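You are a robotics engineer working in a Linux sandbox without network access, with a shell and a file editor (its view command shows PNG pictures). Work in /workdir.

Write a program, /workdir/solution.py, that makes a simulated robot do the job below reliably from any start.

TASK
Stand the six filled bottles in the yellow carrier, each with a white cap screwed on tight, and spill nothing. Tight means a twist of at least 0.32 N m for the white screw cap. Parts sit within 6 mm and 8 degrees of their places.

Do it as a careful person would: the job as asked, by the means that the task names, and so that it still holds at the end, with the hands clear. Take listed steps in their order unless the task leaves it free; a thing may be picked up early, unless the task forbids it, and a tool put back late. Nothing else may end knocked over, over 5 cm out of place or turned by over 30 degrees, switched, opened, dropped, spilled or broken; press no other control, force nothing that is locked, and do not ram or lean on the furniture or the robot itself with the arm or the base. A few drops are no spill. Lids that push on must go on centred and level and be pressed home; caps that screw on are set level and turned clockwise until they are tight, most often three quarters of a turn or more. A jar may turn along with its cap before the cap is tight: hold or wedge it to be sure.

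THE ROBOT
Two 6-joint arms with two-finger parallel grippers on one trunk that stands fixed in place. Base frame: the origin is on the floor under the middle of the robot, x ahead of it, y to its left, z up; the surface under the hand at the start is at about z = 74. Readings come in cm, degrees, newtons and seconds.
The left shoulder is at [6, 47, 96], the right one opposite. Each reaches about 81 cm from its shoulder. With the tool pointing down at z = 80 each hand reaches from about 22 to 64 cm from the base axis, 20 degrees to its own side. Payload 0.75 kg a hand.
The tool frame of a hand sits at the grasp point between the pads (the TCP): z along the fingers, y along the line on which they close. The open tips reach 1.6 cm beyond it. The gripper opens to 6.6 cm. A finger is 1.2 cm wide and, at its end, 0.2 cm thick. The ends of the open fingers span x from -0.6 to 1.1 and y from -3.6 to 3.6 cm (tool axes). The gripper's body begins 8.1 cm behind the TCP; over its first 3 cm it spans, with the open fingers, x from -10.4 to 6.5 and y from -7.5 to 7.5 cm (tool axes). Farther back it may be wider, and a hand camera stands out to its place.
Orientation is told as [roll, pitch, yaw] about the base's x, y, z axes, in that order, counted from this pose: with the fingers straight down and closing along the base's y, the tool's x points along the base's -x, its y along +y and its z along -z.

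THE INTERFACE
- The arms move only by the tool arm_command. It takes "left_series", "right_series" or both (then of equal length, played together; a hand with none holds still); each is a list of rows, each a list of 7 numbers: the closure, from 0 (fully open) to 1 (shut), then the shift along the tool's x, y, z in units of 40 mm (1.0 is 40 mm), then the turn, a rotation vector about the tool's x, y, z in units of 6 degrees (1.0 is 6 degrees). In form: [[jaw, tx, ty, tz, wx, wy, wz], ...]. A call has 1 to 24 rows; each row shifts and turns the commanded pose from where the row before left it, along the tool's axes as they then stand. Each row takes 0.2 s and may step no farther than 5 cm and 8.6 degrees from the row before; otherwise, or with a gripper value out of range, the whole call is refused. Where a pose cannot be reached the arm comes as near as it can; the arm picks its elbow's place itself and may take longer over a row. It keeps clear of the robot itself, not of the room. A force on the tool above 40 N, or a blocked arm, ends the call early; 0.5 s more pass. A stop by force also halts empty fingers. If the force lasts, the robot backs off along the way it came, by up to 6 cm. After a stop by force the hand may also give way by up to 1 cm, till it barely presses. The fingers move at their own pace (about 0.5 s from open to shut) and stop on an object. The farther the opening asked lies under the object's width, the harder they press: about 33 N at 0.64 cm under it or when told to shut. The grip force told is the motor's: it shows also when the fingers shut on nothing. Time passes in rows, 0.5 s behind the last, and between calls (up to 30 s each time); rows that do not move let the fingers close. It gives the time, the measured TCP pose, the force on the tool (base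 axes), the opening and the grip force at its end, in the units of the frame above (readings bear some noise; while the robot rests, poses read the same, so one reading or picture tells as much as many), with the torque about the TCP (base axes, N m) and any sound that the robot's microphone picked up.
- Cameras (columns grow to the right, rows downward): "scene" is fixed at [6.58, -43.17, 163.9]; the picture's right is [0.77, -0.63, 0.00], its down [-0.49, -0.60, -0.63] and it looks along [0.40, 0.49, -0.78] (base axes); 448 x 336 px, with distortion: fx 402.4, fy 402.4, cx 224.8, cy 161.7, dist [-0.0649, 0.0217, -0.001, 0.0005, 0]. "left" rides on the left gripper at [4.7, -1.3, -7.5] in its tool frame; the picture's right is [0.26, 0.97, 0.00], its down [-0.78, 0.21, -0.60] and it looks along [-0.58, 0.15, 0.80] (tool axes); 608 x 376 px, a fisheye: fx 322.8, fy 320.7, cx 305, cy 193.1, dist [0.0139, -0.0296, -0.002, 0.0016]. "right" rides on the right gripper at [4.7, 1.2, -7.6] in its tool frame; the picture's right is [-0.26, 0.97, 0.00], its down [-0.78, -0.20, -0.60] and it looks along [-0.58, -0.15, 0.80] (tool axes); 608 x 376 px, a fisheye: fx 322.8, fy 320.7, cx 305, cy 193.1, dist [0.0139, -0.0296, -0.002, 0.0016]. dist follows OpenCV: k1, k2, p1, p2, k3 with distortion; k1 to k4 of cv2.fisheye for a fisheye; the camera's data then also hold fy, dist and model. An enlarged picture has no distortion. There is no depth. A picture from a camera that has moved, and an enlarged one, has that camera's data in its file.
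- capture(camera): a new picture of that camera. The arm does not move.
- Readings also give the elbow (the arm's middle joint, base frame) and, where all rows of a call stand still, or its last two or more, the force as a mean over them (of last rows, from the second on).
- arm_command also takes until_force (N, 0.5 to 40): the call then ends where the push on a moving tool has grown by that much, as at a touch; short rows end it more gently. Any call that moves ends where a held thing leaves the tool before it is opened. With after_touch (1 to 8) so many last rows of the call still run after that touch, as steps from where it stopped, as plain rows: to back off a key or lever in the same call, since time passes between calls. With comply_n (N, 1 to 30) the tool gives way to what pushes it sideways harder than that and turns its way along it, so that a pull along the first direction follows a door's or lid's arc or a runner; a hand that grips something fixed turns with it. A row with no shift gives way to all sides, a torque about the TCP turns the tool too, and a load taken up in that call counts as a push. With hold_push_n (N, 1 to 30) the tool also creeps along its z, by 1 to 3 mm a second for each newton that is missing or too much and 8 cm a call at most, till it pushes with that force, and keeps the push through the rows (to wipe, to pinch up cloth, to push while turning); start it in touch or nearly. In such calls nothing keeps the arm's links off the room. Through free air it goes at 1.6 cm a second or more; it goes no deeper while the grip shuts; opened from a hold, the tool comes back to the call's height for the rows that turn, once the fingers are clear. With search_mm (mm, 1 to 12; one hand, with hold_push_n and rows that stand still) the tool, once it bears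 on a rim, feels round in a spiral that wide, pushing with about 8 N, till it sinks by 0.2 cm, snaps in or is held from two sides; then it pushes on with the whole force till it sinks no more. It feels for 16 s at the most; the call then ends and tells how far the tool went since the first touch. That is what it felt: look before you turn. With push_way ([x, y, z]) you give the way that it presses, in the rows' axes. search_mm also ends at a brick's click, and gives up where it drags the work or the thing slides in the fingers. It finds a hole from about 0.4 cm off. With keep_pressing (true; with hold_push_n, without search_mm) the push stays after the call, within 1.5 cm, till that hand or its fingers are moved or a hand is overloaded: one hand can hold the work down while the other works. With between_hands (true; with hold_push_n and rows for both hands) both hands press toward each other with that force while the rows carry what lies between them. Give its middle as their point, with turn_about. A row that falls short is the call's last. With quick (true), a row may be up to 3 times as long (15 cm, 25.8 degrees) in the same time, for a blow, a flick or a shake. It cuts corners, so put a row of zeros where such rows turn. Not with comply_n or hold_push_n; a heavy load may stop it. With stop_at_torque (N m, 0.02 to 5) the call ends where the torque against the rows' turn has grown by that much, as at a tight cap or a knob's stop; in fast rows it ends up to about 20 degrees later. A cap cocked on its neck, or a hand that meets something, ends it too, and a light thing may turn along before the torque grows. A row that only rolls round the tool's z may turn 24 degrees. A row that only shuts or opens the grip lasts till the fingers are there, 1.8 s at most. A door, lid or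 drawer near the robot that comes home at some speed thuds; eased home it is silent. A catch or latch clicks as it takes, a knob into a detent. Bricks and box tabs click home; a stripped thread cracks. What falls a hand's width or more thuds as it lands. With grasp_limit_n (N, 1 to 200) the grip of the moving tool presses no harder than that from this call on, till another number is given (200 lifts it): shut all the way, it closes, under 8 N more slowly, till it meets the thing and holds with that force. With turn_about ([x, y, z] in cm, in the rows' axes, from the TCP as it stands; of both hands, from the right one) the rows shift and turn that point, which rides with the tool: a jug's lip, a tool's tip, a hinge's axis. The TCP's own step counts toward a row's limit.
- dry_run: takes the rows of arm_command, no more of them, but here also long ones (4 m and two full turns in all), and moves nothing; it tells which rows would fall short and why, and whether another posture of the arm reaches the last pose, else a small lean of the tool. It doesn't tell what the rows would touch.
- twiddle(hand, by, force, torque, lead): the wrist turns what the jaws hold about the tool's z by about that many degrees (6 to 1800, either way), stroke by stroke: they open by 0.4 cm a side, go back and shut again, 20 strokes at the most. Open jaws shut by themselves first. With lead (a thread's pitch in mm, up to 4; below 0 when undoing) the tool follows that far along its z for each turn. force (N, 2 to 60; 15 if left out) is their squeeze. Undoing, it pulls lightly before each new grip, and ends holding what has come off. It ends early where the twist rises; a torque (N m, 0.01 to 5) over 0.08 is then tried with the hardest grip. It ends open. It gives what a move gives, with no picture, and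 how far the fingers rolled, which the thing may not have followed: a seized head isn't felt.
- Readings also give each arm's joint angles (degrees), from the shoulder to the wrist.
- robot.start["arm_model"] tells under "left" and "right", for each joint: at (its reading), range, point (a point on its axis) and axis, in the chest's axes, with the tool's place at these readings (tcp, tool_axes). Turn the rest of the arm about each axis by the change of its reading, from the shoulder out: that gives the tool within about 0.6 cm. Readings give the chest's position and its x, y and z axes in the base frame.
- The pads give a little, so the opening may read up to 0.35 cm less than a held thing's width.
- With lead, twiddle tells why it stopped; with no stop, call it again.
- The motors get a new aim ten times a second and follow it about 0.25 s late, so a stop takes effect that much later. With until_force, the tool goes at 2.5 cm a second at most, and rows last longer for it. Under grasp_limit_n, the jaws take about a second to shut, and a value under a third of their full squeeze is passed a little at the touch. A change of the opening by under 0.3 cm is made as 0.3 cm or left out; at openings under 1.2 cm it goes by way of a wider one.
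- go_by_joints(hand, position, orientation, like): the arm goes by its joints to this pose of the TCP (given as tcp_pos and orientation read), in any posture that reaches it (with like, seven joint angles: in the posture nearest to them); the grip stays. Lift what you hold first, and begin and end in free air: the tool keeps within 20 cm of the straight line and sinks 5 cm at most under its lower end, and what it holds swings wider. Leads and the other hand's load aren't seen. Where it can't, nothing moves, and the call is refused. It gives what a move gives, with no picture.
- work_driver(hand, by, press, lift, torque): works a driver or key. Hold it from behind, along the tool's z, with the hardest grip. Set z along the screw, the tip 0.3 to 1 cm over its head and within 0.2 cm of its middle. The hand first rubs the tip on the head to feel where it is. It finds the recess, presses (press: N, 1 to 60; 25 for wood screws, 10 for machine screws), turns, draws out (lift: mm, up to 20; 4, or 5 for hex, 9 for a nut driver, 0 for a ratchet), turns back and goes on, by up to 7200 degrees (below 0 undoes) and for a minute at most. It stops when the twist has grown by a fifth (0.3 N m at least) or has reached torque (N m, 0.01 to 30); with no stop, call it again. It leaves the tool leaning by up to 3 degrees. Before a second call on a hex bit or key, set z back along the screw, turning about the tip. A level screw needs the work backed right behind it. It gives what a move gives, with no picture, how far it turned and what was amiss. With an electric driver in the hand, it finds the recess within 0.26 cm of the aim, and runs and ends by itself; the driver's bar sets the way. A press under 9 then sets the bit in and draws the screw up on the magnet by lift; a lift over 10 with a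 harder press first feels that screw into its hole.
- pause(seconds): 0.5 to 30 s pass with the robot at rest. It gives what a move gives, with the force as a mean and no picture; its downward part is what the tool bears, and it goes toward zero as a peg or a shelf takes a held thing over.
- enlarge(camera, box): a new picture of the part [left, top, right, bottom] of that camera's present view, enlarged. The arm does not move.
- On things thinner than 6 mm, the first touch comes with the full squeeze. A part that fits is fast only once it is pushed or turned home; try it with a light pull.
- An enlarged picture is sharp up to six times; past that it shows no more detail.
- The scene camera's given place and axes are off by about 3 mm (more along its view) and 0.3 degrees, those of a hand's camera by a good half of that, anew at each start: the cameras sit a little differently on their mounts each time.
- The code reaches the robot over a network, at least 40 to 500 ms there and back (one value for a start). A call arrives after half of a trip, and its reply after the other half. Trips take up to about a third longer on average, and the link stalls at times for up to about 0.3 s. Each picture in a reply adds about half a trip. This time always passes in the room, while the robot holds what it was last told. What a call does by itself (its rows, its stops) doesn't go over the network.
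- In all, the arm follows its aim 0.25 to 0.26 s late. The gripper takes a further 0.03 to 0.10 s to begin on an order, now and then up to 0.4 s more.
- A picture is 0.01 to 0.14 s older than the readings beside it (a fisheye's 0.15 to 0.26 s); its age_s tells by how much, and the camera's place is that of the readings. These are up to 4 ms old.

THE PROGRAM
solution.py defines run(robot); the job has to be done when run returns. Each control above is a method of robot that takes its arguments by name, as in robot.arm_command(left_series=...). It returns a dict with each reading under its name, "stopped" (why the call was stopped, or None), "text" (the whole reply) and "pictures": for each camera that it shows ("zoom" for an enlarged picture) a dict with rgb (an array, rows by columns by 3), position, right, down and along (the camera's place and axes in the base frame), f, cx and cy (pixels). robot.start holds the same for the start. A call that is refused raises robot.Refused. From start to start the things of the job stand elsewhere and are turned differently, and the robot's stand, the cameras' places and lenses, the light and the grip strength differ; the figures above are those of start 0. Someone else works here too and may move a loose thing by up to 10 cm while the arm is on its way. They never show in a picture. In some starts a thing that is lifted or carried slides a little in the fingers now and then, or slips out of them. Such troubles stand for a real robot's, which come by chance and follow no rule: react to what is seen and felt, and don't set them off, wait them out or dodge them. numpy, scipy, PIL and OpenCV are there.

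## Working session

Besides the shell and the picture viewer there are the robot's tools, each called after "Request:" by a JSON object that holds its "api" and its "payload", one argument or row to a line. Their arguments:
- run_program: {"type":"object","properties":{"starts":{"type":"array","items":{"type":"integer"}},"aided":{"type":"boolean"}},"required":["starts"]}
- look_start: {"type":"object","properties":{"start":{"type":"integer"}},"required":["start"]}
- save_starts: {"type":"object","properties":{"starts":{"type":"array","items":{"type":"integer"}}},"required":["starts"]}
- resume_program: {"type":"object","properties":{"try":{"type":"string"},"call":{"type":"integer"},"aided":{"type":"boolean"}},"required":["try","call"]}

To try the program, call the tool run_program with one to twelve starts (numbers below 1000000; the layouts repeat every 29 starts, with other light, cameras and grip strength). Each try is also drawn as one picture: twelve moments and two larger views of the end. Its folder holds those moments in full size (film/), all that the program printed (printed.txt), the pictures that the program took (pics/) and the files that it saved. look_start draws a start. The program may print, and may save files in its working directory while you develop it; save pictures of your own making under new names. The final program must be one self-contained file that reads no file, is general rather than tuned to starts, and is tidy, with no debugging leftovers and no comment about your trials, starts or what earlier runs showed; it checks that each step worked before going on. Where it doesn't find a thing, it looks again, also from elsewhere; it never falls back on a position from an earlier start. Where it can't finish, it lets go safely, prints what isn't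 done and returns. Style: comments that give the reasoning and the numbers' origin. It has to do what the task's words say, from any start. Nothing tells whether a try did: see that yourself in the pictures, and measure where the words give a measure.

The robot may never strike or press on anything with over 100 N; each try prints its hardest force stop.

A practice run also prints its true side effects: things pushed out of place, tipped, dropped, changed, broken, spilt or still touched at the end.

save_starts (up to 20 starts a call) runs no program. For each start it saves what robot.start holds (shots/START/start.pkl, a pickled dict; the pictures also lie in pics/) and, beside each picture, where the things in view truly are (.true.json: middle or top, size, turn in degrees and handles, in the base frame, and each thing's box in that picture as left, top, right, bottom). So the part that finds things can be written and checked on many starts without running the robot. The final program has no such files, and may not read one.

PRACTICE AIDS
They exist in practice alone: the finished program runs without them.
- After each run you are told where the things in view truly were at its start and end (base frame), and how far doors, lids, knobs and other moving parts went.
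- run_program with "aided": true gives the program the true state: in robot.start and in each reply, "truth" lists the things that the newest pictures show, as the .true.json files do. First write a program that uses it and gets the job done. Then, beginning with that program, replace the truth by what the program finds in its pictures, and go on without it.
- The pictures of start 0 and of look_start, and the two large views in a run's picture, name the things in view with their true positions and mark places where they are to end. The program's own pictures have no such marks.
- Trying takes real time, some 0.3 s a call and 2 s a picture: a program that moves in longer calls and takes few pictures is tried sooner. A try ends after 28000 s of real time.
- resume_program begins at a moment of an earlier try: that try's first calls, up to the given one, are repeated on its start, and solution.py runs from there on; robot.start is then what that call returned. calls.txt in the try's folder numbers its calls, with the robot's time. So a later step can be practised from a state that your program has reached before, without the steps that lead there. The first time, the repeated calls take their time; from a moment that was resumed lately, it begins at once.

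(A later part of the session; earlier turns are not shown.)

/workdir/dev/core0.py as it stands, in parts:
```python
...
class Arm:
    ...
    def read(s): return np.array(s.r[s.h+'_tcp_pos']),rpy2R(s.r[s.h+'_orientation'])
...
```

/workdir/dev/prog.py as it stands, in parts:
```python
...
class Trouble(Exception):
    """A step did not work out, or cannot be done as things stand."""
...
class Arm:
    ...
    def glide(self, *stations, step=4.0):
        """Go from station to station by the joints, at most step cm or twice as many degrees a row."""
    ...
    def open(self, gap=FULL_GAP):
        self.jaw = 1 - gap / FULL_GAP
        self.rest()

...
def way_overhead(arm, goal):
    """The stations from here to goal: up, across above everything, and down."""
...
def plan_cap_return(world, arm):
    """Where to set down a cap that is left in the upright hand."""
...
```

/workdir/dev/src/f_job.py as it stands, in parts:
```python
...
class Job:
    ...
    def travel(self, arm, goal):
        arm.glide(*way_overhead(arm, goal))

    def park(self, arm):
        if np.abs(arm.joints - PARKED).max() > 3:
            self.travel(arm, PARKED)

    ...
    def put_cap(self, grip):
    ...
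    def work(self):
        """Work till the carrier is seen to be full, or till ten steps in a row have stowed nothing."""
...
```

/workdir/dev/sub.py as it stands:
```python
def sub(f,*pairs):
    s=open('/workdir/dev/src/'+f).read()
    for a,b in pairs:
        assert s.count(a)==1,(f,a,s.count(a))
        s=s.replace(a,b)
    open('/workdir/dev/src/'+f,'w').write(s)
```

```bash
cd /workdir; cat dev/src/e_plan.py
```

```text
# ---------------------------------------------------------------------------------- planning

CEILING = 102.5         # free of the bottles (99.3) and of the leaflet behind them (100.5)
STAND_OFF = 6.0         # how far back along the tool a hand stops to look before it grips
NECK_GAP, CAP_GAP = 5.0, 4.6
PAD_MIDDLE = 0.6        # beyond the TCP
MARGINS = 1.2, 0.6      # room to keep round a hand: a generous one, and one for tight places
LOW_LIFT = 2.3          # a foot this high passes over loose caps
HIGH_LIFT = 11.2        # and this high it passes 2 cm over the carrier's rim

Grip = namedtuple('Grip', 'arm thing axes dip')
Carry = namedtuple('Carry', 'arm bottle axes goal lift dip path')
Capping = namedtuple('Capping', 'capper hold pick')


class World:
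    """What stands where. A bottle is given by the middle of its mouth, a cap by that of its top."""

    def __init__(self, carrier, board, loose=(), caps=(), filled=()):
        self.carrier, self.board, self.caps = carrier, board, list(caps)
        self.loose = list(loose)        # the bottles outside the carrier
        self.filled = set(filled)       # the numbers of the cells that hold one

    @property
    def bottles(self):
        return self.loose + list(self.cells()[sorted(self.filled)])

    def moved(self, thing, *place):
        """The world with a thing put at place, or taken out if none is given."""
        def swap(things):
            return [new for old in things for new in (place if old is thing else [old])]
        return World(self.carrier, self.board, swap(self.loose), swap(self.caps), self.filled)

    def cells(self):
        """Where the mouths of the six stowed bottles belong."""
        plan = grid([-0.5, 0.5], [-1, 0, 1], [0]) * CELL_PITCH
        return placed(self.carrier, plan + (CELL_FLOOR + BOTTLE_HEIGHT) * Z)

    def cell_at(self, mouth):
        """The number of the cell at this place, or None."""
        distances = length((self.cells() - mouth)[:, :2])
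        return int(distances.argmin()) if distances.min() < CELL_PITCH / 2 else None

    def free_cells(self):
        """The cells to fill next: the far row first, as a filled near row bars the way to it."""
        free = [cell for number, cell in enumerate(self.cells()) if number not in self.filled]
        return [cell for cell in free if cell[0] > max(other[0] for other in free) - CELL_PITCH / 2]

    def spots(self, step, radius, height):
        """Places on the board where a thing of this radius fits, and how much room it has there."""
        reach = BOARD_SIZE[:2] / 2 - radius - 0.3
        places = placed(self.board, grid(*[np.linspace(-r, r, int(2 * r / step) + 1) for r in reach], [0]))
        places[:, 2] = BOARD_TOP + height
        room = np.min([gap_to(self.bottles, places) - BOTTLE_RADIUS, gap_to(self.caps, places) - CAP_RADIUS,
                       box_distance(places[:, :2], self.carrier, CARRIER_SIZE)], 0) - radius
        return places[room > 0.8], room[room > 0.8]

    def room(self, arm, joints, gap):
        """How far the arm stays from everything at these joints; -inf where they are not usable."""
        points, radii = body(arm, np.nan_to_num(joints), gap)
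        x, y, z = np.moveaxis(points, -1, 0)
        # The leaflet leans back from 3 cm behind the board. Only fingers may come near the ground.
        leaflet = np.maximum(self.board[0] + 18.5 + 0.45 * (z - TABLE) - x, np.abs(y - self.board[1]) - 25)
        board_edge = np.where(z < BOARD_TOP, box_distance(points[..., :2], self.board, BOARD_SIZE), np.inf)
        is_finger = np.arange(len(radii)) < 2 * finger_points(gap, 1)[..., 0].size
        room = np.where(is_finger, board_edge, np.minimum(z - BOARD_TOP, leaflet))
        room = np.minimum(room, np.maximum(x - 18.3, z - 83.3))     # the robot's own platform
        room = np.minimum(room, box_distance(points, self.carrier, CARRIER_SIZE))
        for a, b, c in self.bottles:
            radius = np.clip(c - z - 0.2, CAP_RADIUS, BOTTLE_RADIUS)
            room = np.minimum(room, np.maximum(np.hypot(x - a, y - b) - radius, z - c - CAP_RISE))
        for a, b, c in self.caps:
            room = np.minimum(room, np.maximum(np.hypot(x - a, y - b) - CAP_RADIUS, z - c))
        return np.where(usable(joints), (room - radii).min(-1), -np.inf)


def gap_to(things, places):
    """The distance on the plan from places to the nearest of things."""
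    return np.min([length((places - thing)[..., :2]) for thing in things] + [np.full(places.shape[:-1], 99.0)], 0)


def raised(joints, degrees):
    """The hands work at shoulder height, so this one joint lifts them straight up from anywhere."""
    return joints - np.multiply.outer(degrees, [0, 1, 0, 0, 0, 0])


def lowest(arm, joints):
    points, radii = body(arm, joints, FULL_GAP)
    return (points[..., 2] - radii).min(-1)


def overhead(arm, joints):
    """These joints, raised just enough to be above everything."""
    options = raised(joints, np.arange(0, 60, 2.0))
    return options[np.argmax(lowest(arm, options) > CEILING)]


def way_overhead(arm, goal):
    """The stations from here to goal: up, across above everything, and down."""
    start, end = overhead(arm, arm.joints), overhead(arm, goal)
    for extra in (0, 5, 10, 18, 30):
        if lowest(arm, raised(between(start, end, 24), extra)).min() > CEILING - 0.5:
            break
    return raised(start, extra), raised(end, extra), goal


def room_to_grip(world, arm, position, axes, gap):
    """The least room on the way to each of these grips: down from above, then along the tool.

    Within 2 cm and 13 degrees of a grip that has gone wrong twice there is none, so another is tried.
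    """
    line = arm.solve(position - np.multiply.outer([0, STAND_OFF / 2, STAND_OFF], axes[..., 2]), axes)
    descent = raised(line[-1][None], np.arange(3, 28, 3.0)[:, None])
    failures = sum((length(position - place) < 2) & ((axes * turned).sum((-1, -2)) > 2.95)
                   for place, turned in arm.failed)
    return np.where(failures < 2, world.room(arm, np.concatenate([line, descent]), gap).min(0), -np.inf)


def top_grip(mouth, axes):
    """The TCP for holding a neck or its cap: the pads' middle 0.5 cm under the mouth."""
    return mouth - 0.5 * Z - PAD_MIDDLE * axes[..., 2]


def waist_grip(mouth, axes):
    return mouth + (WAIST_HEIGHT - BOTTLE_HEIGHT) * Z - PAD_MIDDLE * axes[..., 2]


def cap_grip(top, axes):
    """The TCP for taking a loose cap, with the finger tips 0.25 cm off the ground."""
    base = BOARD_TOP if leans(top) else top[2] - CAP_HEIGHT
    height = base + 0.25 - 1.6 * axes[..., 2, 2] - 0.85 * axes[..., 2, 0]
    return (top - 1.1 * axes[..., 2]) * [1, 1, 0] + height[..., None] * Z


def over(places, lift):
    """Where the mouth of a bottle is that is lifted over these places."""
    return places * [1, 1, 0] + (BOARD_TOP + BOTTLE_HEIGHT + lift) * Z


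def route(world, start, goal, lift):
    """A lifted bottle's mouth along a short and roomy way, or None; a high way passes over the carrier."""
    places = np.vstack([start, goal, world.cells(),
                        placed(world.board, grid(np.linspace(-12, 12, 11), np.linspace(-29, 29, 21), [0])),
                        placed(world.carrier, grid([-12, 12], [-CELL_PITCH, 0, CELL_PITCH], [0]))])
    nodes = places[:, :2]
    legs = nodes - nodes[:, None]

    def passes(things, radius):
        nearest = np.full(legs.shape[:2], 99.0)
        for thing in things:
            offset = (thing[:2] - nodes)[:, None]
            share = np.clip((offset * legs).sum(-1) / np.maximum((legs * legs).sum(-1), 1e-9), 0, 1)
            nearest = np.minimum(nearest, length(offset - share[..., None] * legs))
        return nearest - radius - BOTTLE_RADIUS

    room, toll = passes(world.bottles, BOTTLE_RADIUS), 1.0
    if lift == LOW_LIFT:
        walls = box_points(-CARRIER_SIZE[:2] / 2, CARRIER_SIZE[:2] / 2, 2.5)
        room = np.minimum(room, passes(placed(world.carrier, np.c_[walls, 0 * walls[:, 0]]), 0.2))
        toll = 1 + 2 * (passes(world.caps, CAP_RADIUS) < 0.5)   # should it slip, it had better land flat
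    # Neighbours in the carrier leave 0.8 cm. A toll of 5 cm for each corner keeps the way simple.
    wide_enough = room > min(0.4, room[0, 0] - 0.01)
    cost = np.where(wide_enough, 5 + length(legs) * (toll + 3 * np.maximum(2.5 - room, 0) ** 2), 0)
    total, before = dijkstra(cost, indices=0, return_predecessors=True)
    if not np.isfinite(total[1]):
        return None
    way, node = [places[1:2]], 1
    while node:
        way.append(between(places[node], places[before[node]], int(length(legs[node, before[node]]) / 1.2) + 1))
        node = before[node]
    return over(np.vstack(way)[::-1], lift)


def carry_joints(arm, mouth, dip, swing):
    """The joints that hold a bottle's mouth here, the hand swung aside from the arm's direction."""
    axes = tool_axes(bearing(mouth - arm.shoulder) + swing, dip)
    return arm.solve(top_grip(mouth, axes), axes)


def carry_path(arm, mouths, dip, swings, lean):
    """The joints along a bottle's way, for a shoulder that starts at this lean.

    Once the shoulder leans beyond its lifting limit it has to stay there: the hand then brings
    the bottle inward by swinging farther aside.
    """
    path, farther = [], np.copysign(np.arange(0, 130, 0.5), swings[0])
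    for mouth, swing in zip(mouths, swings):
        options = carry_joints(arm, mouth, dip, swing + farther)
        path.append(options[np.argmax((options[:, 1] >= lean) | (lean < LIFTING_LIMIT))])
        lean = path[-1][1] if lean < LIFTING_LIMIT else max(lean, options[0, 1])


def room_at_top(world, arm, mouth, joints):
    """The room for taking a bottle by its top, or leaving it, with the tool as these joints turn it."""
    axes = arm.chain(np.nan_to_num(joints))[1]
    return np.where(usable(joints), room_to_grip(world, arm, top_grip(mouth, axes), axes, NECK_GAP), -np.inf)


def slack(joints):
    """How far the wrist stays short of its reach, scaled so that the margins ask for 43 and 34 degrees
    of elbow. A straighter arm can only lower a bottle by drawing its shoulder back, and is too weak for it."""
    return (joints[..., 2] - 25) / 15


def room_to_carry(world, arm, path, goal):
    return min(world.room(arm, path, 3.0).min(), room_at_top(world, arm, goal, path[-1:])[0])


def plan_carry(world, arms, bottle, goal, lift, margin):
    """How to take a bottle by its top to goal: the joints along the lifted way, or None.

    The tool keeps its dip, so the bottle stays upright, and swings freely about the vertical.
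    """
    others = world.moved(bottle)
    mouths = route(others, bottle, goal, lift)
    if mouths is None:
        return None
    dips, swings = grid(np.arange(30, 61, 5.0), np.arange(-40, 41, 10.0)).T

    def ease(arm, end, over):
        """Room counts most; then a bent elbow and wrist and a shoulder with strength to spare."""
        joints = carry_joints(arm, over, dips, swings)
        room, joints = room_at_top(others, arm, end, joints), np.nan_to_num(joints)
        room = np.minimum(room, slack(joints))
        strain = np.maximum(joints[:, 1] - LIFTING_LIMIT + 2, 0)
        score = np.minimum(room, 2.5) + np.minimum(joints[:, [2, 4]], [50, 35]).sum(1) / 30 - strain / 6
        return np.where(room > margin, score, -np.inf)

    options = []
    for arm in arms:
        firsts, lasts = ease(arm, bottle, mouths[0]), ease(arm, goal, mouths[-1])
        leans = carry_joints(arm, bottle, dips, swings)[:, 1] + 1.5      # as it sags under the load
        for a, b in np.argwhere((dips[:, None] == dips) & np.isfinite(firsts)[:, None]):
            # From far out the swing at the goal is not free, and the way is the last resort.
            last = lasts[b] if leans[a] < LIFTING_LIMIT else -5 if a == b else -np.inf
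            score = firsts[a] + last - abs(dips[a] - 42) / 20 - abs(swings[a] - swings[b]) / 60 - abs(swings[b]) / 200
            if np.isfinite(score):
                options.append((-score, arm, dips[a], np.linspace(swings[a], swings[b], len(mouths)), leans[a]))
    for _, arm, dip, swung, lean in sorted(options, key=lambda option: option[0])[:40]:
        grip, path = carry_joints(arm, bottle, dip, swung[0]), carry_path(arm, mouths, dip, swung, lean)
        lifting = others.room(arm, between(grip, path[0], 6), 3.0)
        if min(lifting.min(), room_to_carry(others, arm, path, goal), slack(path).min()) > margin:
            return Carry(arm, bottle, arm.chain(grip)[1], goal, lift, dip, path)
    return None


def plan_onward(world, carry, goals):
    """A new way for a bottle that is already in the hand, to the first of goals that it can get to."""
    arm = carry.arm
    position, axes = arm.pose()
    here = position - top_grip(np.zeros(3), axes)
    swing = (bearing(axes[:, 2]) - bearing(here - arm.shoulder) + 180) % 360 - 180
    for goal in goals:
        mouths = route(world, here, goal, carry.lift)
        for last in sorted(range(-40, 41, 10), key=lambda s: abs(s - swing)) if mouths is not None else ():
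            path = carry_path(arm, mouths, carry.dip, np.linspace(swing, last, len(mouths)), arm.joints[1])
            if min(room_to_carry(world, arm, path, goal), slack(path[-1])) > 0.2:
                return carry._replace(goal=goal, path=path)
    return None


def swing_for(world, arm, axes, mouth, goal, lift):
    """These axes, swung aside as little as the shoulder needs to bring mouth (tool frame) over goal."""
    options = turn(2, sorted(np.arange(-40, 41, 2.0), key=abs)) @ axes
    lean = arm.solve(over(goal, lift) - options @ mouth, options)[:, 1]
    able = (lean > arm.joints[1] - 0.6) | (arm.joints[1] < LIFTING_LIMIT)
    room = world.room(arm, arm.solve(goal - options @ mouth, options), NECK_GAP)
    return options[np.argmax(able & (room > 0.3))]


def plan_retreat(world, carry, tried):
    """The way back to where the bottle stood, or else to a roomy place nearby, or into a cell."""
    spots, room = world.spots(2.0, BOTTLE_RADIUS, BOTTLE_HEIGHT)
    ease = 4 * np.minimum(room, 3.5) - length(spots - carry.arm.pose()[0])
    cells = world.free_cells() if carry.lift == HIGH_LIFT else []
    goals = [carry.bottle] + peaks(spots, ease, -np.inf, 3.0, most=40) + cells
    return plan_onward(world, carry, [goal for goal in goals if gap_to(tried, goal) > 3])


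def plan_stowing(world, arms, bottle, margin):
    """The way into a free cell, the one hardest to reach first."""
    for cell in sorted(world.free_cells(), key=lambda c: -min(length(c - arm.shoulder) for arm in arms)):
        carry = plan_carry(world, arms, bottle, cell, HIGH_LIFT, margin)
        if carry:
            return carry
    return None


def plan_hold(world, arm, bottle, margin):
    """A grip on the waist. It dips by only 10 degrees, to stay under the hand that caps."""
    dip = 10.0
    axes = tool_axes(arm.sign * np.arange(-10, 121, 5.0), dip)
    position = waist_grip(bottle, axes)
    room = room_to_grip(world.moved(bottle), arm, position, axes, FULL_GAP)
    joints = np.nan_to_num(arm.solve(position, axes))
    ease = np.minimum(room, 3) + np.minimum(joints[:, [2, 4]], [55, 45]).sum(1) / 30 - np.abs(joints[:, 3:]).max(1) / 100
    best = np.where(room > margin, ease, -np.inf).argmax()
    return Grip(arm, bottle, axes[best], dip) if room[best] > margin else None


def plan_pick(world, arm, cap, margin, dip=90.0):
    """A grip on a loose cap; only an upright one will do for screwing it on."""
    swings = np.arange(0, 360, 15.0) if dip == 90 else np.arange(-60, 61, 10.0)
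    axes = tool_axes(bearing(cap - arm.shoulder) + swings, dip)
    room = room_to_grip(world.moved(cap), arm, cap_grip(cap, axes), axes, CAP_GAP)
    if leans(cap):      # its sides are upright only along the edge
        room[np.abs(axes[..., 1] @ off_board(cap, world.board)) > 0.45] = -np.inf
    ease = np.minimum(room, 3) - np.abs(np.nan_to_num(arm.solve(cap_grip(cap, axes), axes)[:, 5])) / 200
    return Grip(arm, cap, axes[ease.argmax()], dip) if room.max() > margin else None


def plan_picks(world, arms, cap, margin):
    """The grips by which a cap can be taken up at all. A slanted tool reaches farther."""
    picks = [plan_pick(world, arm, cap, margin, dip) for dip, arm in product((70.0, 90.0, 55.0, 45.0), arms)]
    return [pick for pick in picks if pick]


def reaches_over(arm, mouth):
    """Whether the upright tool can work over this mouth: 5 cm short of its limit at that height."""
    return length((mouth - arm.shoulder)[..., :2]) < 50.5


def plan_capping(world, arms, bottle, capped, margin):
    """Who holds this bottle and who caps it, with which cap (if it has none yet), or None."""
    for capper, holder in permutations(arms):
        hold = reaches_over(capper, bottle) and plan_hold(world, holder, bottle, margin)
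        if not hold:
            continue
        if capped:
            return Capping(capper, hold, None)
        # Caps near the carrier go first: stowed bottles will crowd them.
        for cap in sorted(world.caps, key=lambda top: box_distance(top[:2], world.carrier, CARRIER_SIZE)):
            pick = not leans(cap) and plan_pick(world, capper, cap, margin)
            if pick:
                return Capping(capper, hold, pick)
    return None


def plan_rounds(world, arms, bottles, capped, margin):
    """Ways to get one of these bottles capped and stowed, the shortest first.

    Each is the way to a work place (None if the bottle stands on one) and the capping there.
    """
    options = [(0, bottle, bottle) for bottle in bottles]
    for bottle in bottles:
        spots, room = world.moved(bottle).spots(2.0, BOTTLE_RADIUS, BOTTLE_HEIGHT)
        # The holder needs the spot within 76 cm of its shoulder.
        good = (np.any([reaches_over(arm, spots) for arm in arms], 0) & (length(spots - bottle) > 2)
                & np.all([length(spots - arm.shoulder) < 76 for arm in arms], 0))
        cost = length(spots - bottle) + 4 * np.maximum(3.5 - room, 0) + 0.5 * spots[:, 0]
        options += [(cost[(spots == spot).all(1)][0], bottle, spot)
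                    for spot in peaks(spots[good], -cost[good], -np.inf, 2.5)]
    for _, bottle, spot in sorted(options, key=lambda option: option[0]):
        then = world.moved(bottle, spot)
        capping = plan_capping(then, arms, spot, capped, margin)
        carry = None
        if capping and spot is not bottle:
            carry = plan_carry(world, arms, bottle, spot, LOW_LIFT, margin)
        if capping and (carry or spot is bottle) and plan_stowing(then, arms, spot, margin):
            yield carry, capping


def plan_cap_move(world, arms, bottles, capped, margin):
    """Grips to take up and set down a cap that is in the way or that no upright tool can get at."""
    for cap in world.caps:
        without = world.moved(cap)
        picks = plan_picks(world, arms, cap, margin)
        for carry, capping in plan_rounds(without, arms, bottles, True, margin) if picks else ():
            then = without.moved(carry.bottle, carry.goal, carry.bottle) if carry else without
            spots, room = then.spots(2.0, CAP_RADIUS, CAP_HEIGHT)
            ease = np.minimum(room, 4) + np.minimum(gap_to(then.bottles, spots), 15) - length(spots - cap) / 20
            ease[length((spots - capping.capper.shoulder)[:, :2]) > 55] = -np.inf
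            for spot in peaks(spots, ease, -np.inf, 3.0, most=12):
                if not capped and not plan_pick(then, capping.capper, spot, margin + 0.5):
                    continue
                for pick in picks:
                    put = plan_pick(without, pick.arm, spot, margin, pick.dip)
                    if put:
                        return pick, put
    return None


def plan_cap_return(world, arm):
    """Where to set down a cap that is left in the upright hand."""
    spots, room = world.spots(2.0, CAP_RADIUS, CAP_HEIGHT)
    ease = np.minimum(room, 4) + np.minimum(gap_to(world.bottles, spots), 15)
    for spot in peaks(spots, ease, -np.inf, 3.0):
        grip = plan_pick(world, arm, spot, MARGINS[0])
        if grip:
            return grip
    raise Trouble('there is no room to set the cap down')
```

```bash
cd /workdir; sed -n 1,330p dev/src/f_job.py
```

```text
# ----------------------------------------------------------------------------------- the job

# Places of the right hand's camera and its roll; the left hand's are the mirror image. The first
# set turns every joint widely while the carrier stays in sight, as the calibration needs.
CARRIER_VIEWS = [((22, -5, 114), 0), ((24, 6, 116), 50), ((21, 4, 118), 150), ((26, -24, 118), 140),
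                 ((40, -20, 116), 30), ((30, -31, 116), -100), ((54, -39, 116), -110)]
SIDE_VIEWS = [(30, -44, 126), (22, -18, 126), (32, -12, 121)]
# For a view of one bottle: how far the camera stands back from it and aside, and how high.
NEAR_VIEWS = [(22, 18, 116), (14, 26, 116), (24, 6, 116), (24, 28, 120), (4, 30, 118), (30, 12, 124),
              (16, 38, 122)]
CLOSING_IN = (16, 10, 6, 4, 2.5)    # pixels: the reaches of a fit that may start 1.5 cm off

BOTTLE_SQUEEZE = 19     # holds about 0.5 N m at the waist; the thin wall gives way at about 25 N
CAP_SQUEEZE = 200       # no limit
ON_CAP, ON_NECK = 3.0, 2.5          # the openings that a right grip reads
# The task asks for 0.32 N m. The twist is read to about 0.03, so twice that is added at the least.
ENOUGH_TWIST, AMPLE_TWIST = 0.38, 0.44
ROLL_LIMIT = 165        # of the last joint, either way
LOAD_SAG = 1.1          # how far a hand sinks under a full bottle
CAP_DEPTH = 0.48        # of a held cap's top beyond the TCP, as cap_grip leaves it
MEETING = np.array([40.0, 0, 115])  # where both hands can lie level and still be above everything


class Job:
    def __init__(self, robot):
        self.link = Link(robot)
        self.arms = [Arm(self.link, 'right'), Arm(self.link, 'left')]
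        self.world = None
        self.capped = []        # the capped bottles outside the carrier
        self.upturned = []      # the loose caps that lie open side up
        self.tight = False      # whether the cap last put on was felt to be tight
        self.over_rim = 0.0     # how far over a held cap's rim the TCP read when it was taken
        self.last_grip = None   # the arm that last went for something, and its grip
        self.alarms = 0         # how often a glance has stopped the work on the present bottle

    def other(self, arm):
        return self.arms[arm is self.arms[0]]

    def is_capped(self, bottle):
        return gap_to(self.capped, bottle) < BOTTLE_RADIUS

    def shapes(self, bottle):
        return [CAPPED_BOTTLE, SCREWED_CAP] if self.is_capped(bottle) else [BOTTLE]

    # ---- getting about

    def travel(self, arm, goal):
        arm.glide(*way_overhead(arm, goal))

    def park(self, arm):
        if np.abs(arm.joints - PARKED).max() > 3:
            self.travel(arm, PARKED)

    def let_go(self, arm, gap):
        """Open and draw the fingers back along the tool."""
        arm.open(gap)
        position, axes = arm.pose()
        arm.line(position - STAND_OFF * axes[:, 2], axes, 0.8)

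    def approach(self, arm, position, axes, gap=None):
        """Stop short of a grip and give the picture from there. It looks before it goes down, too."""
        self.last_grip = arm, (position, axes)
        near = arm.solve(position - STAND_OFF * axes[:, 2], axes)
        if not usable(near):
            raise Trouble(f'the {arm.name} arm does not reach {np.round(position, 1)}')
        above = overhead(arm, near)
        self.travel(arm, above)
        if gap:
            arm.open(gap)
        if near[1] - above[1] > 4:
            self.check(self.look(arm))
        arm.glide(near, step=2.5)
        return self.check(self.look(arm))

    # ---- looking

    def look(self, arm, whole=False):
        self.link.call('pause', seconds=0.5)    # a picture is up to 0.26 s old
        view = View(arm, self.link.call('capture', camera=arm.name)['pictures'][arm.name])
        if not whole:
            view.hide_hands(self.other(arm))
        return view

    def look_from(self, arm, eye, target, roll=0):
        """A list with the view from eye (mirrored for the left hand); empty if the arm cannot go there."""
        joints = arm.aimed_at(np.multiply(eye, [1, arm.sign, 1]), target, arm.sign * roll)
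        if not usable(joints):
            return []
        start, end, _ = way_overhead(arm, joints)
        if room_between(arm, np.vstack([between(start, end, 8), joints]), self.other(arm)) < 4:
            return []
        self.travel(arm, joints)
        return [self.look(arm)]

    def look_over(self, arm, mouth):
        """A list with a view of all of a bottle, if possible with no other bottle in front of it."""
        others = [bottle for bottle in self.world.bottles if length((bottle - mouth)[:2]) > BOTTLE_RADIUS]
        eyes = [(max(mouth[0] - back, 20), min(arm.sign * mouth[1] - aside, 4), height)
                for back, aside, height in NEAR_VIEWS]
        eyes.sort(key=lambda eye: gap_to(others, between(mouth, np.multiply(eye, [1, arm.sign, 1]), 12)[:8]).min() < 5)
        for eye, roll in product(eyes, (0, 60, 120)):
            views = self.look_from(arm, eye, mouth - 12 * Z, roll)
            if views:
                return views
        return []

    def check(self, view):
        """Stop if the carrier or a bottle that this picture should show is not there.

        It may only be hidden, so after two such stops the survey that followed them is believed.
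        """
        blue, seen = blueness([view], np.reshape(self.world.loose, (-1, 3)))
        if self.alarms < 2 and (((seen > 0.4) & (blue < 0.4)).any() or carrier_is_gone(view, self.world.carrier)):
            self.alarms += 1
            raise Trouble('a bottle or the carrier is not where it was')
        return view

    def locate(self, arm, bottle):
        """Where a bottle stands now, by a view of all of it."""
        for view in self.look_over(arm, bottle):
            pose, support = fit([self.check(view)], self.shapes(bottle), upright(bottle),
                                [1, 1, 0, 0, 0, 0], CLOSING_IN)
            if support[0] > 0.3:
                return pose
        raise Trouble('the bottle is not where it was')

    def sweep(self, arm, carrier):
        """Views of the arm's side of the table and of the strip in front of the carrier."""
        side = carrier[0] - 4, np.clip(carrier[1] - 23 * arm.sign, -32, 32), 82
        views = [view for eye in SIDE_VIEWS for view in self.look_from(arm, eye, side)]
        return views + self.look_from(arm, (22, -5, 120), (carrier[0] - 12, carrier[1], 76))

    def circle(self, arm, carrier):
        """Views of the carrier from all round."""
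        return [view for eye, roll in CARRIER_VIEWS
                for view in self.look_from(arm, eye, carrier[:3] + 5 * Z, roll)]

    def calibrate(self):
        """Calibrate both arms and take stock."""
        for arm in self.arms:
            self.park(arm)
        views, carrier = [], upright([48, 0, BOARD_TOP])     # mid-reach: only where to look first
        for arm in self.arms:
            arm.calibration[:] = 0
            for eye, roll in CARRIER_VIEWS:
                views += self.look_from(arm, eye, carrier[:3] + 5 * Z, roll)
                spotted = spot_carrier(views)
                carrier = carrier if spotted is None else spotted
            views += self.sweep(arm, carrier)
            self.park(arm)
        carrier, board, support = calibrate(self.arms, views, carrier)
        if np.median(support) < 0.4:
            raise Trouble('the carrier is not found')
        self.world = World(carrier, board)
        if not self.take_stock(views):
            self.survey()

    def survey(self):
        """Find everything anew; from more sides as long as something is missing."""
        views = []
        for arm in self.arms:
            self.park(arm)
            if not arm.holding:
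                arm.open()
        for tour in (self.sweep, self.circle):
            for arm in self.arms:
                views += tour(arm, self.world.carrier)
                self.park(arm)
            if self.take_stock(views):
                return

    def take_stock(self, views):
        """Renew the world from these views, and tell whether all twelve things are accounted for."""
        old = self.world
        carrier = find_carrier(views, old.carrier)[0]
        board = find_board(views, old.board, carrier, old.carrier)
        loose, caps = find_things(views, carrier, board, old.loose, old.caps)
        world = self.world = World(carrier, board, loose, caps)
        world.filled = {number for number, cell in enumerate(world.cells()) if has_cap(views, cell)}
        if len(world.bottles) < 6:      # a cell that was filled counts even if its cap is seen poorly
            world.filled |= old.filled
        self.capped = [bottle for bottle in loose if has_cap(views, bottle)]
        self.upturned = [cap for cap in caps if is_upturned(views, cap)]
        elsewhere = len(self.capped) + len(world.filled) + sum(arm.holding for arm in self.arms)
        return len(world.bottles) == len(caps) + elsewhere == 6

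    # ---- loose caps

    def sight_cap(self, view, top):
        top, support = fit_cap([view], top, self.world.board, CLOSING_IN)
        if support[0] < 0.45:
            raise Trouble('the cap is not where it should be')
        return top

    def pinch_cap(self, arm, position, axes):
        arm.line(position - 1.5 * axes[:, 2], axes)
        arm.line(position, axes, 0.8)
        arm.settle(position, axes, 0.12, 0.15)
        arm.shut(CAP_SQUEEZE)
        if abs(arm.gap - ON_CAP) > 0.3:
            self.let_go(arm, CAP_GAP)
            raise Trouble('the cap is not in the fingers')

    def take_cap(self, grip):
        arm, axes = grip.arm, grip.axes
        view = self.approach(arm, cap_grip(grip.thing, axes), axes, CAP_GAP)
        position = cap_grip(self.sight_cap(view, grip.thing), axes)
        self.pinch_cap(arm, position, axes)
        self.over_rim = arm.pose()[0][2] - grip.thing[2] + CAP_HEIGHT
        self.world = self.world.moved(grip.thing)
        arm.line(position + Z, axes, 0.5)
        arm.line(position + Z - STAND_OFF * axes[:, 2], axes, 1.0)

    def put_cap(self, grip):
        arm, axes = grip.arm, grip.axes
        position = cap_grip(grip.thing, axes)
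        self.approach(arm, position, axes)
        arm.line(position + Z, axes)
        arm.line(position, axes, 0.5)
        self.let_go(arm, CAP_GAP)
        self.world.caps.append(self.sight_cap(self.look(arm), grip.thing))
        self.park(arm)

    def turn_over(self, grip):
        """Take up an upturned cap and pass it to the other hand, which takes it from its closed side."""
        giver, taker = grip.arm, self.other(grip.arm)
        face = (grip.thing - CAP_HEIGHT * Z - cap_grip(grip.thing, grip.axes)) @ grip.axes     # in the tool frame
        self.take_cap(grip)
        # The tools face each other. The giver's fingers close level, the taker's up and down.
        offer = tool_axes(90 * giver.sign, 0) @ turn(2, 180) @ turn(1, grip.dip - 90)
        axes = tool_axes(90 * taker.sign, 0) @ turn(2, 90 * taker.sign)
        self.travel(giver, giver.solve(MEETING - offer @ face, offer))
        giver.settle(MEETING - offer @ face, offer)
        self.travel(taker, taker.solve(MEETING - 3 * STAND_OFF * axes[:, 2], axes))
        taker.open(CAP_GAP)
        taker.line(MEETING - STAND_OFF * axes[:, 2], axes)
        pose, support = fit([self.look(taker, whole=True)], [HELD_CAP], np.r_[MEETING, 90 * taker.sign * X],
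                            [0.4, 0.3, 0.4, 0, 0, 0], CLOSING_IN)
        if support[0] < 0.35:
            raise Trouble('the cap is not where it should be')
        self.pinch_cap(taker, pose[:3] - CAP_DEPTH * axes[:, 2], axes)
        self.let_go(giver, CAP_GAP)
        self.park(giver)
        self.put_cap(plan_cap_return(self.world, taker))

    # ---- carrying

    def sight(self, arm, bottle, axes):
        """Stop short of a bottle's top and find its mouth as this hand's own errors place it."""
        pose = upright(bottle)
        for confirmed in (False, True):
            view = self.approach(arm, top_grip(pose[:3], axes), axes, NECK_GAP)
            seen, support = fit([view], self.shapes(bottle), pose, [0.25, 0.25, 0.2, 0, 0, 0], CLOSING_IN)
            if confirmed or (support[0] > 0.4 and length(seen - pose) < 0.8):
                return seen[:3]
            pose = self.locate(arm, bottle)     # the close view shows too little to settle a doubt

    def carry(self, plan):
        """Take a bottle by its neck or its cap and stand it at the plan's goal."""
        arm, axes, capped = plan.arm, plan.axes, self.is_capped(plan.bottle)
        position = top_grip(self.sight(arm, plan.bottle, axes), axes)
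        try:
            arm.line(position, axes, 1.2)
            arm.settle(position, axes)
            arm.shut(CAP_SQUEEZE if capped else BOTTLE_SQUEEZE)
            if abs(arm.gap - (ON_CAP if capped else ON_NECK)) > 0.3:
                raise Trouble('the bottle is not in the fingers')
            self.world = self.world.moved(plan.bottle)
            try:
                goal = self.deliver(plan)
            except Trouble:
                self.retreat(plan)
                raise
        finally:
            self.let_go(arm, NECK_GAP)
        self.capped = [goal] if capped and self.world.cell_at(goal) is None else []
        self.park(arm)

    def retreat(self, plan):
        """Stand down a bottle that is still in the hand wherever that can be done."""
        arm, tried = plan.arm, []
        while arm.holding and len(tried) < 4:
            way = plan_retreat(self.world, plan, tried)
            if not way:
                break
            tried.append(way.goal)
            try:
                return self.deliver(way)
            except Trouble as trouble:
                print('Trying elsewhere:', trouble)
        if arm.holding:     # rather down on whatever is below than dropped
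            position, axes = arm.pose()
            arm.line(over(position, -0.5), axes, 0.5)

    def deliver(self, plan):
        """Lift the held bottle, take it along the plan's way and stand it down; give its place."""
        arm, cell = plan.arm, self.world.cell_at(plan.goal)
        lifted, axes = arm.chain(plan.path[0])[:2]
        arm.line(lifted + LOAD_SAG * Z, axes, 0.8)
        arm.settle(lifted, axes, 0.3, 0.4)
        if cell is not None and arm.pose()[0][2] < lifted[2] - 1.5:
            raise Trouble('the bottle cannot be lifted over the rim')
        arm.follow(plan.path)
        for _ in range(3):
            try:
                down = self.aim(plan, cell)
            finally:
                self.park(self.other(arm))
            if self.lower(arm, *down):
                if cell is None:
                    self.world.loose.append(plan.goal)
                else:
                    self.world.filled.add(cell)
                return plan.goal
        raise Trouble('something is under the bottle')

    def aim(self, plan, cell):
        """Hold the bottle upright over its goal, as the other hand sees it: it may have slid in the
        fingers. Give the tool's pose for standing it down."""
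        arm, goal = plan.arm, plan.goal
        position, axes = arm.pose()
        mouth = -top_grip(np.zeros(3), axes) @ axes     # in the tool frame
        for _ in range(4):
            position, axes = arm.pose()
            pose = upright(position + axes @ mouth)
            for view in self.look_over(self.other(arm), goal + plan.lift * Z / 2):
                pose = find_hanging(view, pose)
                if cell is not None:
                    self.follow_carrier(view)
                    goal = self.world.cells()[cell]
```

```bash
cd /workdir; sed -n 330,620p dev/src/f_job.py
```

```text
                    goal = self.world.cells()[cell]
            if not arm.holding:
                raise Trouble('the bottle has slipped out')
            mouth = (pose[:3] - position) @ axes
            axes = swing_for(self.world, arm, rotation(-pose[3:]) @ axes, mouth, goal, plan.lift)
            arm.settle(over(goal, plan.lift) - axes @ mouth, axes, 0.3, 0.5, mouth - BOTTLE_HEIGHT * axes[2])
            if length((placed(pose, -BOTTLE_HEIGHT * Z) - goal)[:2]) < 1.0 and length(pose[3:]) < 2.5:
                break
        return goal - axes @ mouth, axes

    def follow_carrier(self, view):
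        carrier, support = find_carrier([view], self.world.carrier)
        if support < 0.2:
            raise Trouble('the carrier is not seen')
        shift, self.world.carrier = length((carrier - self.world.carrier)[:2]), carrier
        if shift > 2.5:
            raise Trouble('the carrier is not where it was')

    def lower(self, arm, position, axes):
        """Lower the bottle in stages till the ground bears it. If it meets something sooner, such
        as the carrier's rim, lift it again. Tell whether it is down."""
        def above():
            return arm.pose()[0][2] - position[2]

        start = above()
        while above() > 5.5:
            height = above() - 3.5
            arm.line(position + height * Z, axes, 0.6)
            if above() > height + 1.3:
                break
        else:
            arm.line(position + 0.8 * Z, axes, 0.8)
            arm.settle(position + 0.8 * Z, axes, 0.25, 0.8)
            arm.line(position - LOAD_SAG * Z, axes, 0.4)
            if not arm.holding:
                raise Trouble('the bottle has slipped out')
            if above() < 0.9:       # a cap under its foot would keep it 1.35 cm up
                return True
        arm.line(position + (start + LOAD_SAG) * Z, axes, 0.8)
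        return False

    # ---- capping

    def hold(self, grip):
        """Take the bottle by its waist without shifting it, and give the place of its mouth."""
        arm, axes = grip.arm, grip.axes
        pose = self.locate(arm, grip.thing)
        view = self.approach(arm, waist_grip(pose[:3], axes), axes, FULL_GAP)
        pose, support = fit([view], self.shapes(grip.thing)[:1], pose, [0.15, 0.15, 0.1, 0, 0, 0], CLOSING_IN)
        if support[0] < 0.15:
            raise Trouble('the bottle is not where it was')
        position = waist_grip(pose[:3], axes)
        arm.settle(position - STAND_OFF * axes[:, 2], axes, 0.25, 0.4)
        arm.line(position, axes, 1.0)
        arm.settle(position, axes, 0.15, 0.3)
        arm.shut(BOTTLE_SQUEEZE)
        if not 4.3 < arm.gap < 5.6:
            raise Trouble('the bottle is not in the fingers')
        return np.r_[pose[:2], grip.thing[2]]

    def set_cap(self, arm, mouth, axes):
        """Press the held cap onto the neck. Tell whether it went on."""
        # The cap clears the neck by about 0.1 cm. Feeling round shakes the bottle, so it comes last.
        for feeling in ({}, {}, {'search_mm': 3}, {'search_mm': 4}):
            # From here the camera sees the mouth just past the held cap.
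            beside = mouth - axes @ [2.0, 0, 6.0]
            self.travel(arm, arm.solve(beside, axes))
            arm.settle(beside, axes, 0.25, 0.4)
            if not arm.holding:
                raise Trouble('the cap has slipped out')
            view = self.look(arm, whole=True)
            position, now = arm.pose()
            bore, support = fit([view], [BORE], upright(mouth), [0.5, 0.5, 0, 0, 0, 0], CLOSING_IN)
            expected = upright(position + CAP_DEPTH * now[:, 2])
            cap, cap_support = fit([view], [HELD_CAP], expected, [0.15, 0.15, 0.15, 0, 0, 0], CLOSING_IN[1:])
            if support[0] < 0.25 or cap_support[0] < 0.4 or length(cap - expected) > 0.7:
                return False
            mouth, top = bore[:3], (cap[:3] - position) @ now
            # The TCP with the cap's rim at the mouth. Counted from the grip, its height is free of the arm's error.
            level = np.r_[(mouth - axes @ top)[:2], mouth[2] + self.over_rim]
            arm.line(level + 1.5 * Z, axes, 1.0)
            arm.line(level + 0.6 * Z, axes, 0.5)
            arm.settle(level + 0.6 * Z, axes, 0.09, 0.25, top)
            arm.line(level - 0.2 * Z, axes, 0.3)
            arm.rest(8, hold_push_n=5, **feeling)
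            if level[2] - arm.pose()[0][2] > 0.35:     # it sinks 0.73 cm before it meets the thread
                return True
            self.lift_cap(arm)
        return False

    def lift_cap(self, arm):
        """Lift the held cap off the neck; if the thread keeps it, leave it there."""
        position, axes = arm.pose()
        arm.line(position + 3 * Z, axes, 1.0)
        if arm.reading('force')[2] < -6.5:      # more than the bottle weighs
            arm.line(position, axes, 0.5)
            self.let_go(arm, CAP_GAP)
            raise Trouble('the cap is caught on the neck')

    def regrip_cap(self, arm, mouth, axes):
        """Take hold of a cap that already sits on the neck."""
        top = mouth + (CAP_RISE + 0.1) * Z
        view = self.approach(arm, top, axes, CAP_GAP)
        pose, support = fit([view], [SCREWED_CAP], upright(mouth), [0.2, 0.2, 0.1, 0, 0, 0], CLOSING_IN)
        self.pinch_cap(arm, np.r_[pose[:2] if support[0] > 0.4 else mouth[:2], top[2] + 0.4], axes)

    def roll(self, arm, degrees, step, **options):
        """Roll the tool clockwise (seen from above); give how far it went and whether it was stopped."""
        before, rows = arm.joints[5], int(abs(degrees) / step) + 1
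        stopped = arm.send(np.tile([0, 0, 0, 0, 0, degrees / rows / 6], (rows, 1)), **options)
        return arm.sign * (arm.joints[5] - before), stopped

    def stroke_left(self, arm, least):
        """How far the wrist can still roll on; if that is under least, it takes a new hold first."""
        if ROLL_LIMIT - arm.sign * arm.joints[5] < least:
            position = arm.pose()[0]
            arm.open(CAP_GAP)
            self.roll(arm, -240, 22)
            arm.settle(position, tool_axes(bearing(-arm.pose()[1][:, 0])), 0.12, 0.15)
            arm.shut(CAP_SQUEEZE)
            if abs(arm.gap - ON_CAP) > 0.3:
                raise Trouble('the cap is not in the fingers')
        return ROLL_LIMIT - arm.sign * arm.joints[5]

    def tighten(self, arm):
        """Turn on in steps of 3 degrees, and give the greatest twist felt.

        Friction makes the turning hand read too much and the holding one too little: the mean is used.
        """
        self.stroke_left(arm, 50)
        twists = [0]
        while len(twists) <= 16 and max(twists) < AMPLE_TWIST:
            arm.send([[0, 0, 0, 0, 0, 0.5], [0] * 6, [0] * 6])
            twists.append((arm.reading('torque')[2] - self.other(arm).reading('torque')[2]) / 2)
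        return max(twists)

    def screw(self, arm, turned):
        """Turn the cap in strokes till it seats, and tighten it. Tell whether it took the thread.

        The thread is about 350 degrees long, of which turned are done. A cap that binds much sooner is cocked.
        """
        while turned < 900:
            # A stop takes effect 0.25 s late, so the turn slows where the seat may come.
            stroke, step = (240 - turned, 12) if turned < 220 else (140, 6)
            went, stopped = self.roll(arm, min(stroke, self.stroke_left(arm, 50)), step,
                                      hold_push_n=5, stop_at_torque=0.15)
            turned += went
            if stopped:
                twist = self.tighten(arm)
                if twist > 0.2 and turned < 200:
                    return False
                if twist > ENOUGH_TWIST:
                    return True
                if twist > 0.2:
                    raise Trouble('the cap slips before it is tight')
                turned += 48
        return False

    def unscrew(self, arm):
        self.link.call('twiddle', hand=arm.name, by=-540, force=30, lead=-3)
        arm.shut(CAP_SQUEEZE)
        self.lift_cap(arm)

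    def fasten(self, arm, mouth, fresh):
        """Screw on the cap in the fingers or, if not fresh, the one on the neck. Tell whether it is tight."""
        # Rolled this far back, the wrist has over 300 degrees left for the first stroke.
        axes = tool_axes(bearing(mouth - arm.shoulder) + 150)
        if not fresh:
            self.regrip_cap(arm, mouth, axes)
        elif not self.set_cap(arm, mouth, axes):
            return False
        try:
            tight = self.screw(arm, 0 if fresh else 220)
        except Trouble:
            self.let_go(arm, CAP_GAP)
            raise
        if tight:
            self.let_go(arm, CAP_GAP)
        else:
            self.unscrew(arm)
        return tight

    def cap_bottle(self, plan):
        capper, holder, bottle = plan.capper, plan.hold.arm, plan.hold.thing
        if plan.pick:
            self.take_cap(plan.pick)
            self.travel(capper, np.r_[WAITING, -150 * capper.sign])
        self.tight = False
        try:
            mouth = self.hold(plan.hold)
            self.tight = self.fasten(capper, mouth, fresh=bool(plan.pick))
        finally:
            try:
                self.park(capper)
            finally:    # whatever else happens, the holder must not go off with the bottle
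                if holder.jaw:
                    self.let_go(holder, FULL_GAP)
            self.park(holder)
        if not self.tight:
            self.put_cap(plan_cap_return(self.world, capper))
            raise Trouble('the cap does not go on straight')
        self.world, self.capped = self.world.moved(bottle, mouth), [mouth]

    # ---- the whole

    def stow(self):
        """Stand the tightly capped bottle in the carrier, if there is a way from where it stands."""
        bottle = min(self.world.loose, key=lambda mouth: gap_to(self.capped[:1], mouth))
        for margin in MARGINS:
            plan = plan_stowing(self.world, self.arms, bottle, margin)
            if plan:
                self.carry(plan)
                self.tight = False
                return True
        return False

    def step(self):
        """Do the next thing that the table calls for."""
        for arm in self.arms:
            if arm.holding:
                return self.put_cap(plan_cap_return(self.world, arm))
        if self.capped and self.tight and self.stow():
            return
        while self.upturned:
            for pick in plan_picks(self.world, self.arms, self.upturned.pop(), MARGINS[1]):
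                return self.turn_over(pick)
        capped = bool(self.capped)
        bottles = [bottle for bottle in self.world.loose if self.is_capped(bottle) == capped]
        for margin in MARGINS:
            for carry, capping in plan_rounds(self.world, self.arms, bottles, capped, margin):
                if carry:
                    self.carry(carry)
                if not (capped and self.tight):
                    self.cap_bottle(capping)
                self.stow()
                return
            grips = plan_cap_move(self.world, self.arms, bottles, capped, margin)
            if grips:
                self.take_cap(grips[0])
                return self.put_cap(grips[1])
        for arm in self.arms:
            arm.failed.clear()
        raise Trouble('no way to go on is found')

    def work(self):
        """Work till the carrier is seen to be full, or till ten steps in a row have stowed nothing."""
        in_doubt, stowed, found, idle = True, 0, 0, 0
        while idle < 10:
            idle, self.last_grip = idle + 1, None
            try:
                if not self.world:
                    self.calibrate()
                elif in_doubt or len(self.world.filled) == 6:
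                    self.survey()
                    if len(self.world.bottles) < found:
                        self.survey()
                    # A bottle that has fallen over would be in the way unseen.
                    if len(self.world.filled) == 6 or len(self.world.bottles) < found:
                        return
                in_doubt, found = False, min(len(self.world.bottles), 6)
                self.step()
                if len(self.world.filled) > stowed:
                    stowed, idle, self.alarms = len(self.world.filled), 0, 0
            except Trouble as trouble:
                print('Looking again:', trouble)
                in_doubt = True
                if self.last_grip:
                    arm, grip = self.last_grip
                    arm.failed.append(grip)


def run(robot):
    job = Job(robot)
    job.work()
    left = 6 - len(job.world.filled) if job.world else 6
    print(f'Not done: {left} of the bottles are not capped and in the carrier.' if left else 'Done.')
```

```bash
cd /workdir; cp -r dev/src dev/src_v5; cat > dev/build.sh <<'EOF'
#!/bin/bash
cd /workdir; python - <<'PY'
import glob
parts = [open(f).read().strip('\n') for f in sorted(glob.glob('dev/src/[a-y]_*.py'))]
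open('dev/prog.py', 'w').write('\n\n\n'.join(parts) + '\n')
PY
EOF
cd dev; python - <<'EOF'
from sub import sub
sub('f_job.py',
("""    def travel(self, arm, goal):
        arm.glide(*way_overhead(arm, goal))
""", """    def travel(self, arm, goal):
        if np.isnan(goal).any():
            raise Trouble(f'the {arm.name} arm does not reach that far')
        arm.glide(*way_overhead(arm, goal))
"""),
("""        if not self.tight:
            self.put_cap(plan_cap_return(self.world, capper))
            raise Trouble('the cap does not go on straight')
""", """        if not self.tight:
            if capper.holding:
                self.put_cap(plan_cap_return(self.world, capper))
            raise Trouble('the cap does not go on straight')
"""),
("""            except Trouble as trouble:
                print('Looking again:', trouble)
                in_doubt = True
                if self.last_grip:
                    arm, grip = self.last_grip
                    arm.failed.append(grip)


def run(robot):
    job = Job(robot)
    job.work()
""", """            except (Trouble, ValueError) as trouble:    # the latter from a fit with nothing to go on
                print('Looking again:', trouble)
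                in_doubt = True
                if self.last_grip:
                    arm, grip = self.last_grip
                    arm.failed.append(grip)

    def clear_hands(self):
        \"\"\"Leave both hands empty and out of the way. Only a cap can be left in one between steps.\"\"\"
        for _, arm in product(range(3), self.arms):
            try:
                if arm.holding:
                    self.put_cap(plan_cap_return(self.world, arm))
                self.park(arm)
            except Trouble as trouble:
                print(f'The {arm.name} hand is not clear yet:', trouble)


def run(robot):
    job = Job(robot)
    job.work()
    job.clear_hands()
"""))
EOF
cd ..; bash dev/build.sh; awk 'length>110 {print FILENAME": "FNR": "length": "$0}' dev/src/*.py; cat dev/stats.py | head -70
```

```text
dev/src/b_arm.py: 180: 118:             far = max(12 * length(np.diff(position, axis=0)).max(), 6 * turns.max(), np.abs(joints - start).max() / 3)
dev/src/b_arm.py: 194: 111:         path = self.solve(between(here, position, steps), here_axes @ rotation(between(0 * spin, spin, steps)))
dev/src/c_vision.py: 308: 112:     match = cv2.matchTemplate(np.pad(view.layers['is yellow'], reach), pattern.astype(np.float32), cv2.TM_CCORR)
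dev/src/d_find.py: 89: 112:         support *= [box_distance(between(top, view.eye, 40), carrier, CARRIER_SIZE).min() > 0 for view in views]
dev/src/d_find.py: 103: 120:     bare = mean_seen(np.concatenate([view.sample('is blue', view.project(pose[:3] + 0.5 * RING)) for view in views]))[0]
dev/src/d_find.py: 117: 111:     moved = search(views, CARRIER, 'is yellow', poses_around(last, 11, 1, np.arange(-30, 31, 10)), 1.0, most=2)
dev/src/e_plan.py: 79: 114:     return np.min([length((places - thing)[..., :2]) for thing in things] + [np.full(places.shape[:-1], 99.0)], 0)
dev/src/e_plan.py: 169: 112:         way.append(between(places[node], places[before[node]], int(length(legs[node, before[node]]) / 1.2) + 1))
dev/src/e_plan.py: 202: 111:     of elbow. A straighter arm can only lower a bottle by drawing its shoulder back, and is too weak for it."""
dev/src/e_plan.py: 237: 118:             score = firsts[a] + last - abs(dips[a] - 42) / 20 - abs(swings[a] - swings[b]) / 60 - abs(swings[b]) / 200
dev/src/e_plan.py: 239: 112:                 options.append((-score, arm, dips[a], np.linspace(swings[a], swings[b], len(mouths)), leans[a]))
dev/src/e_plan.py: 297: 121:     ease = np.minimum(room, 3) + np.minimum(joints[:, [2, 4]], [55, 45]).sum(1) / 30 - np.abs(joints[:, 3:]).max(1) / 100
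dev/src/e_plan.py: 372: 111:             ease = np.minimum(room, 4) + np.minimum(gap_to(then.bottles, spots), 15) - length(spots - cap) / 20
dev/src/f_job.py: 102: 119:         eyes.sort(key=lambda eye: gap_to(others, between(mouth, np.multiply(eye, [1, arm.sign, 1]), 12)[:8]).min() < 5)
dev/src/f_job.py: 115: 114:         if self.alarms < 2 and (((seen > 0.4) & (blue < 0.4)).any() or carrier_is_gone(view, self.world.carrier)):
dev/src/f_job.py: 229: 114:         face = (grip.thing - CAP_HEIGHT * Z - cap_grip(grip.thing, grip.axes)) @ grip.axes     # in the tool frame
dev/src/f_job.py: 410: 116:             # The TCP with the cap's rim at the mouth. Counted from the grip, its height is free of the arm's error.
dev/src/f_job.py: 471: 111:         The thread is about 350 degrees long, of which turned are done. A cap that binds much sooner is cocked.
import sys,re,glob,numpy as np
np.set_printoptions(precision=2,suppress=True,linewidth=200)
num=lambda s:np.array([float(x) for x in s.split()])
S={k:[] for k in 'search twist lower tilt far aims retry force settle'.split()}
for f in sorted(glob.glob(f'runs/{sys.argv[1]}_start*/log.txt')):
    s=f.split('start')[1].split('/')[0]; L=open(f).read().split('\n'); run=0
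    for i,l in enumerate(L):
        n=re.search(r'#(\d+)',l); tag=f'{s}#{n and n[1]}'
        if 'search_mm' in l: S['search'].append(tag+re.search(r'touch: (\[.*?\])|$',l)[0][6:])
        if 'TWIST' in l: S['twist'].append(float(l.split()[-1]))
        if 'LOWER' in l: S['lower'].append(float(l.split()[-1]))
        if 'find_hanging' in l:
            p=num(re.search(r'CAPPED_BOTTLE \[(.*?)\]',l)[1]); t=np.hypot(*p[3:5])
            if t>2.5: S['tilt'].append(f'{tag}:{t:.0f}')
        m=re.search(r' F \[(.*?)\]',l)
        if m and np.linalg.norm(num(m[1]))>17: S['force'].append(f'{tag}:{np.linalg.norm(num(m[1])):.0f}')
        if '>> lower' in l:
            q=lambda l:(num(re.search(r' p \[(.*?)\]',l)[1]),num(re.search(r' q \[(.*?)\]',l)[1]))
            a=re.search(r'send (\w) ',L[i+1])
            prev=[x for x in L[i-14:i] if a and f'send {a[1]} ' in x]
            if prev:
                (p0,q0),(p1,q1)=q(prev[-1]),q(L[i+1])
                if q0[1]>24: S['far'].append(f'{tag} q{q0[1]:.0f},{q0[2]:.0f} dz{p1[2]-p0[2]:.1f}')
for k,v in S.items():
    if v and isinstance(v[0],float): print(k,len(v),np.percentile(v,[0,5,50,95,100]))
    elif v: print(k,len(v),'; '.join(v))
```

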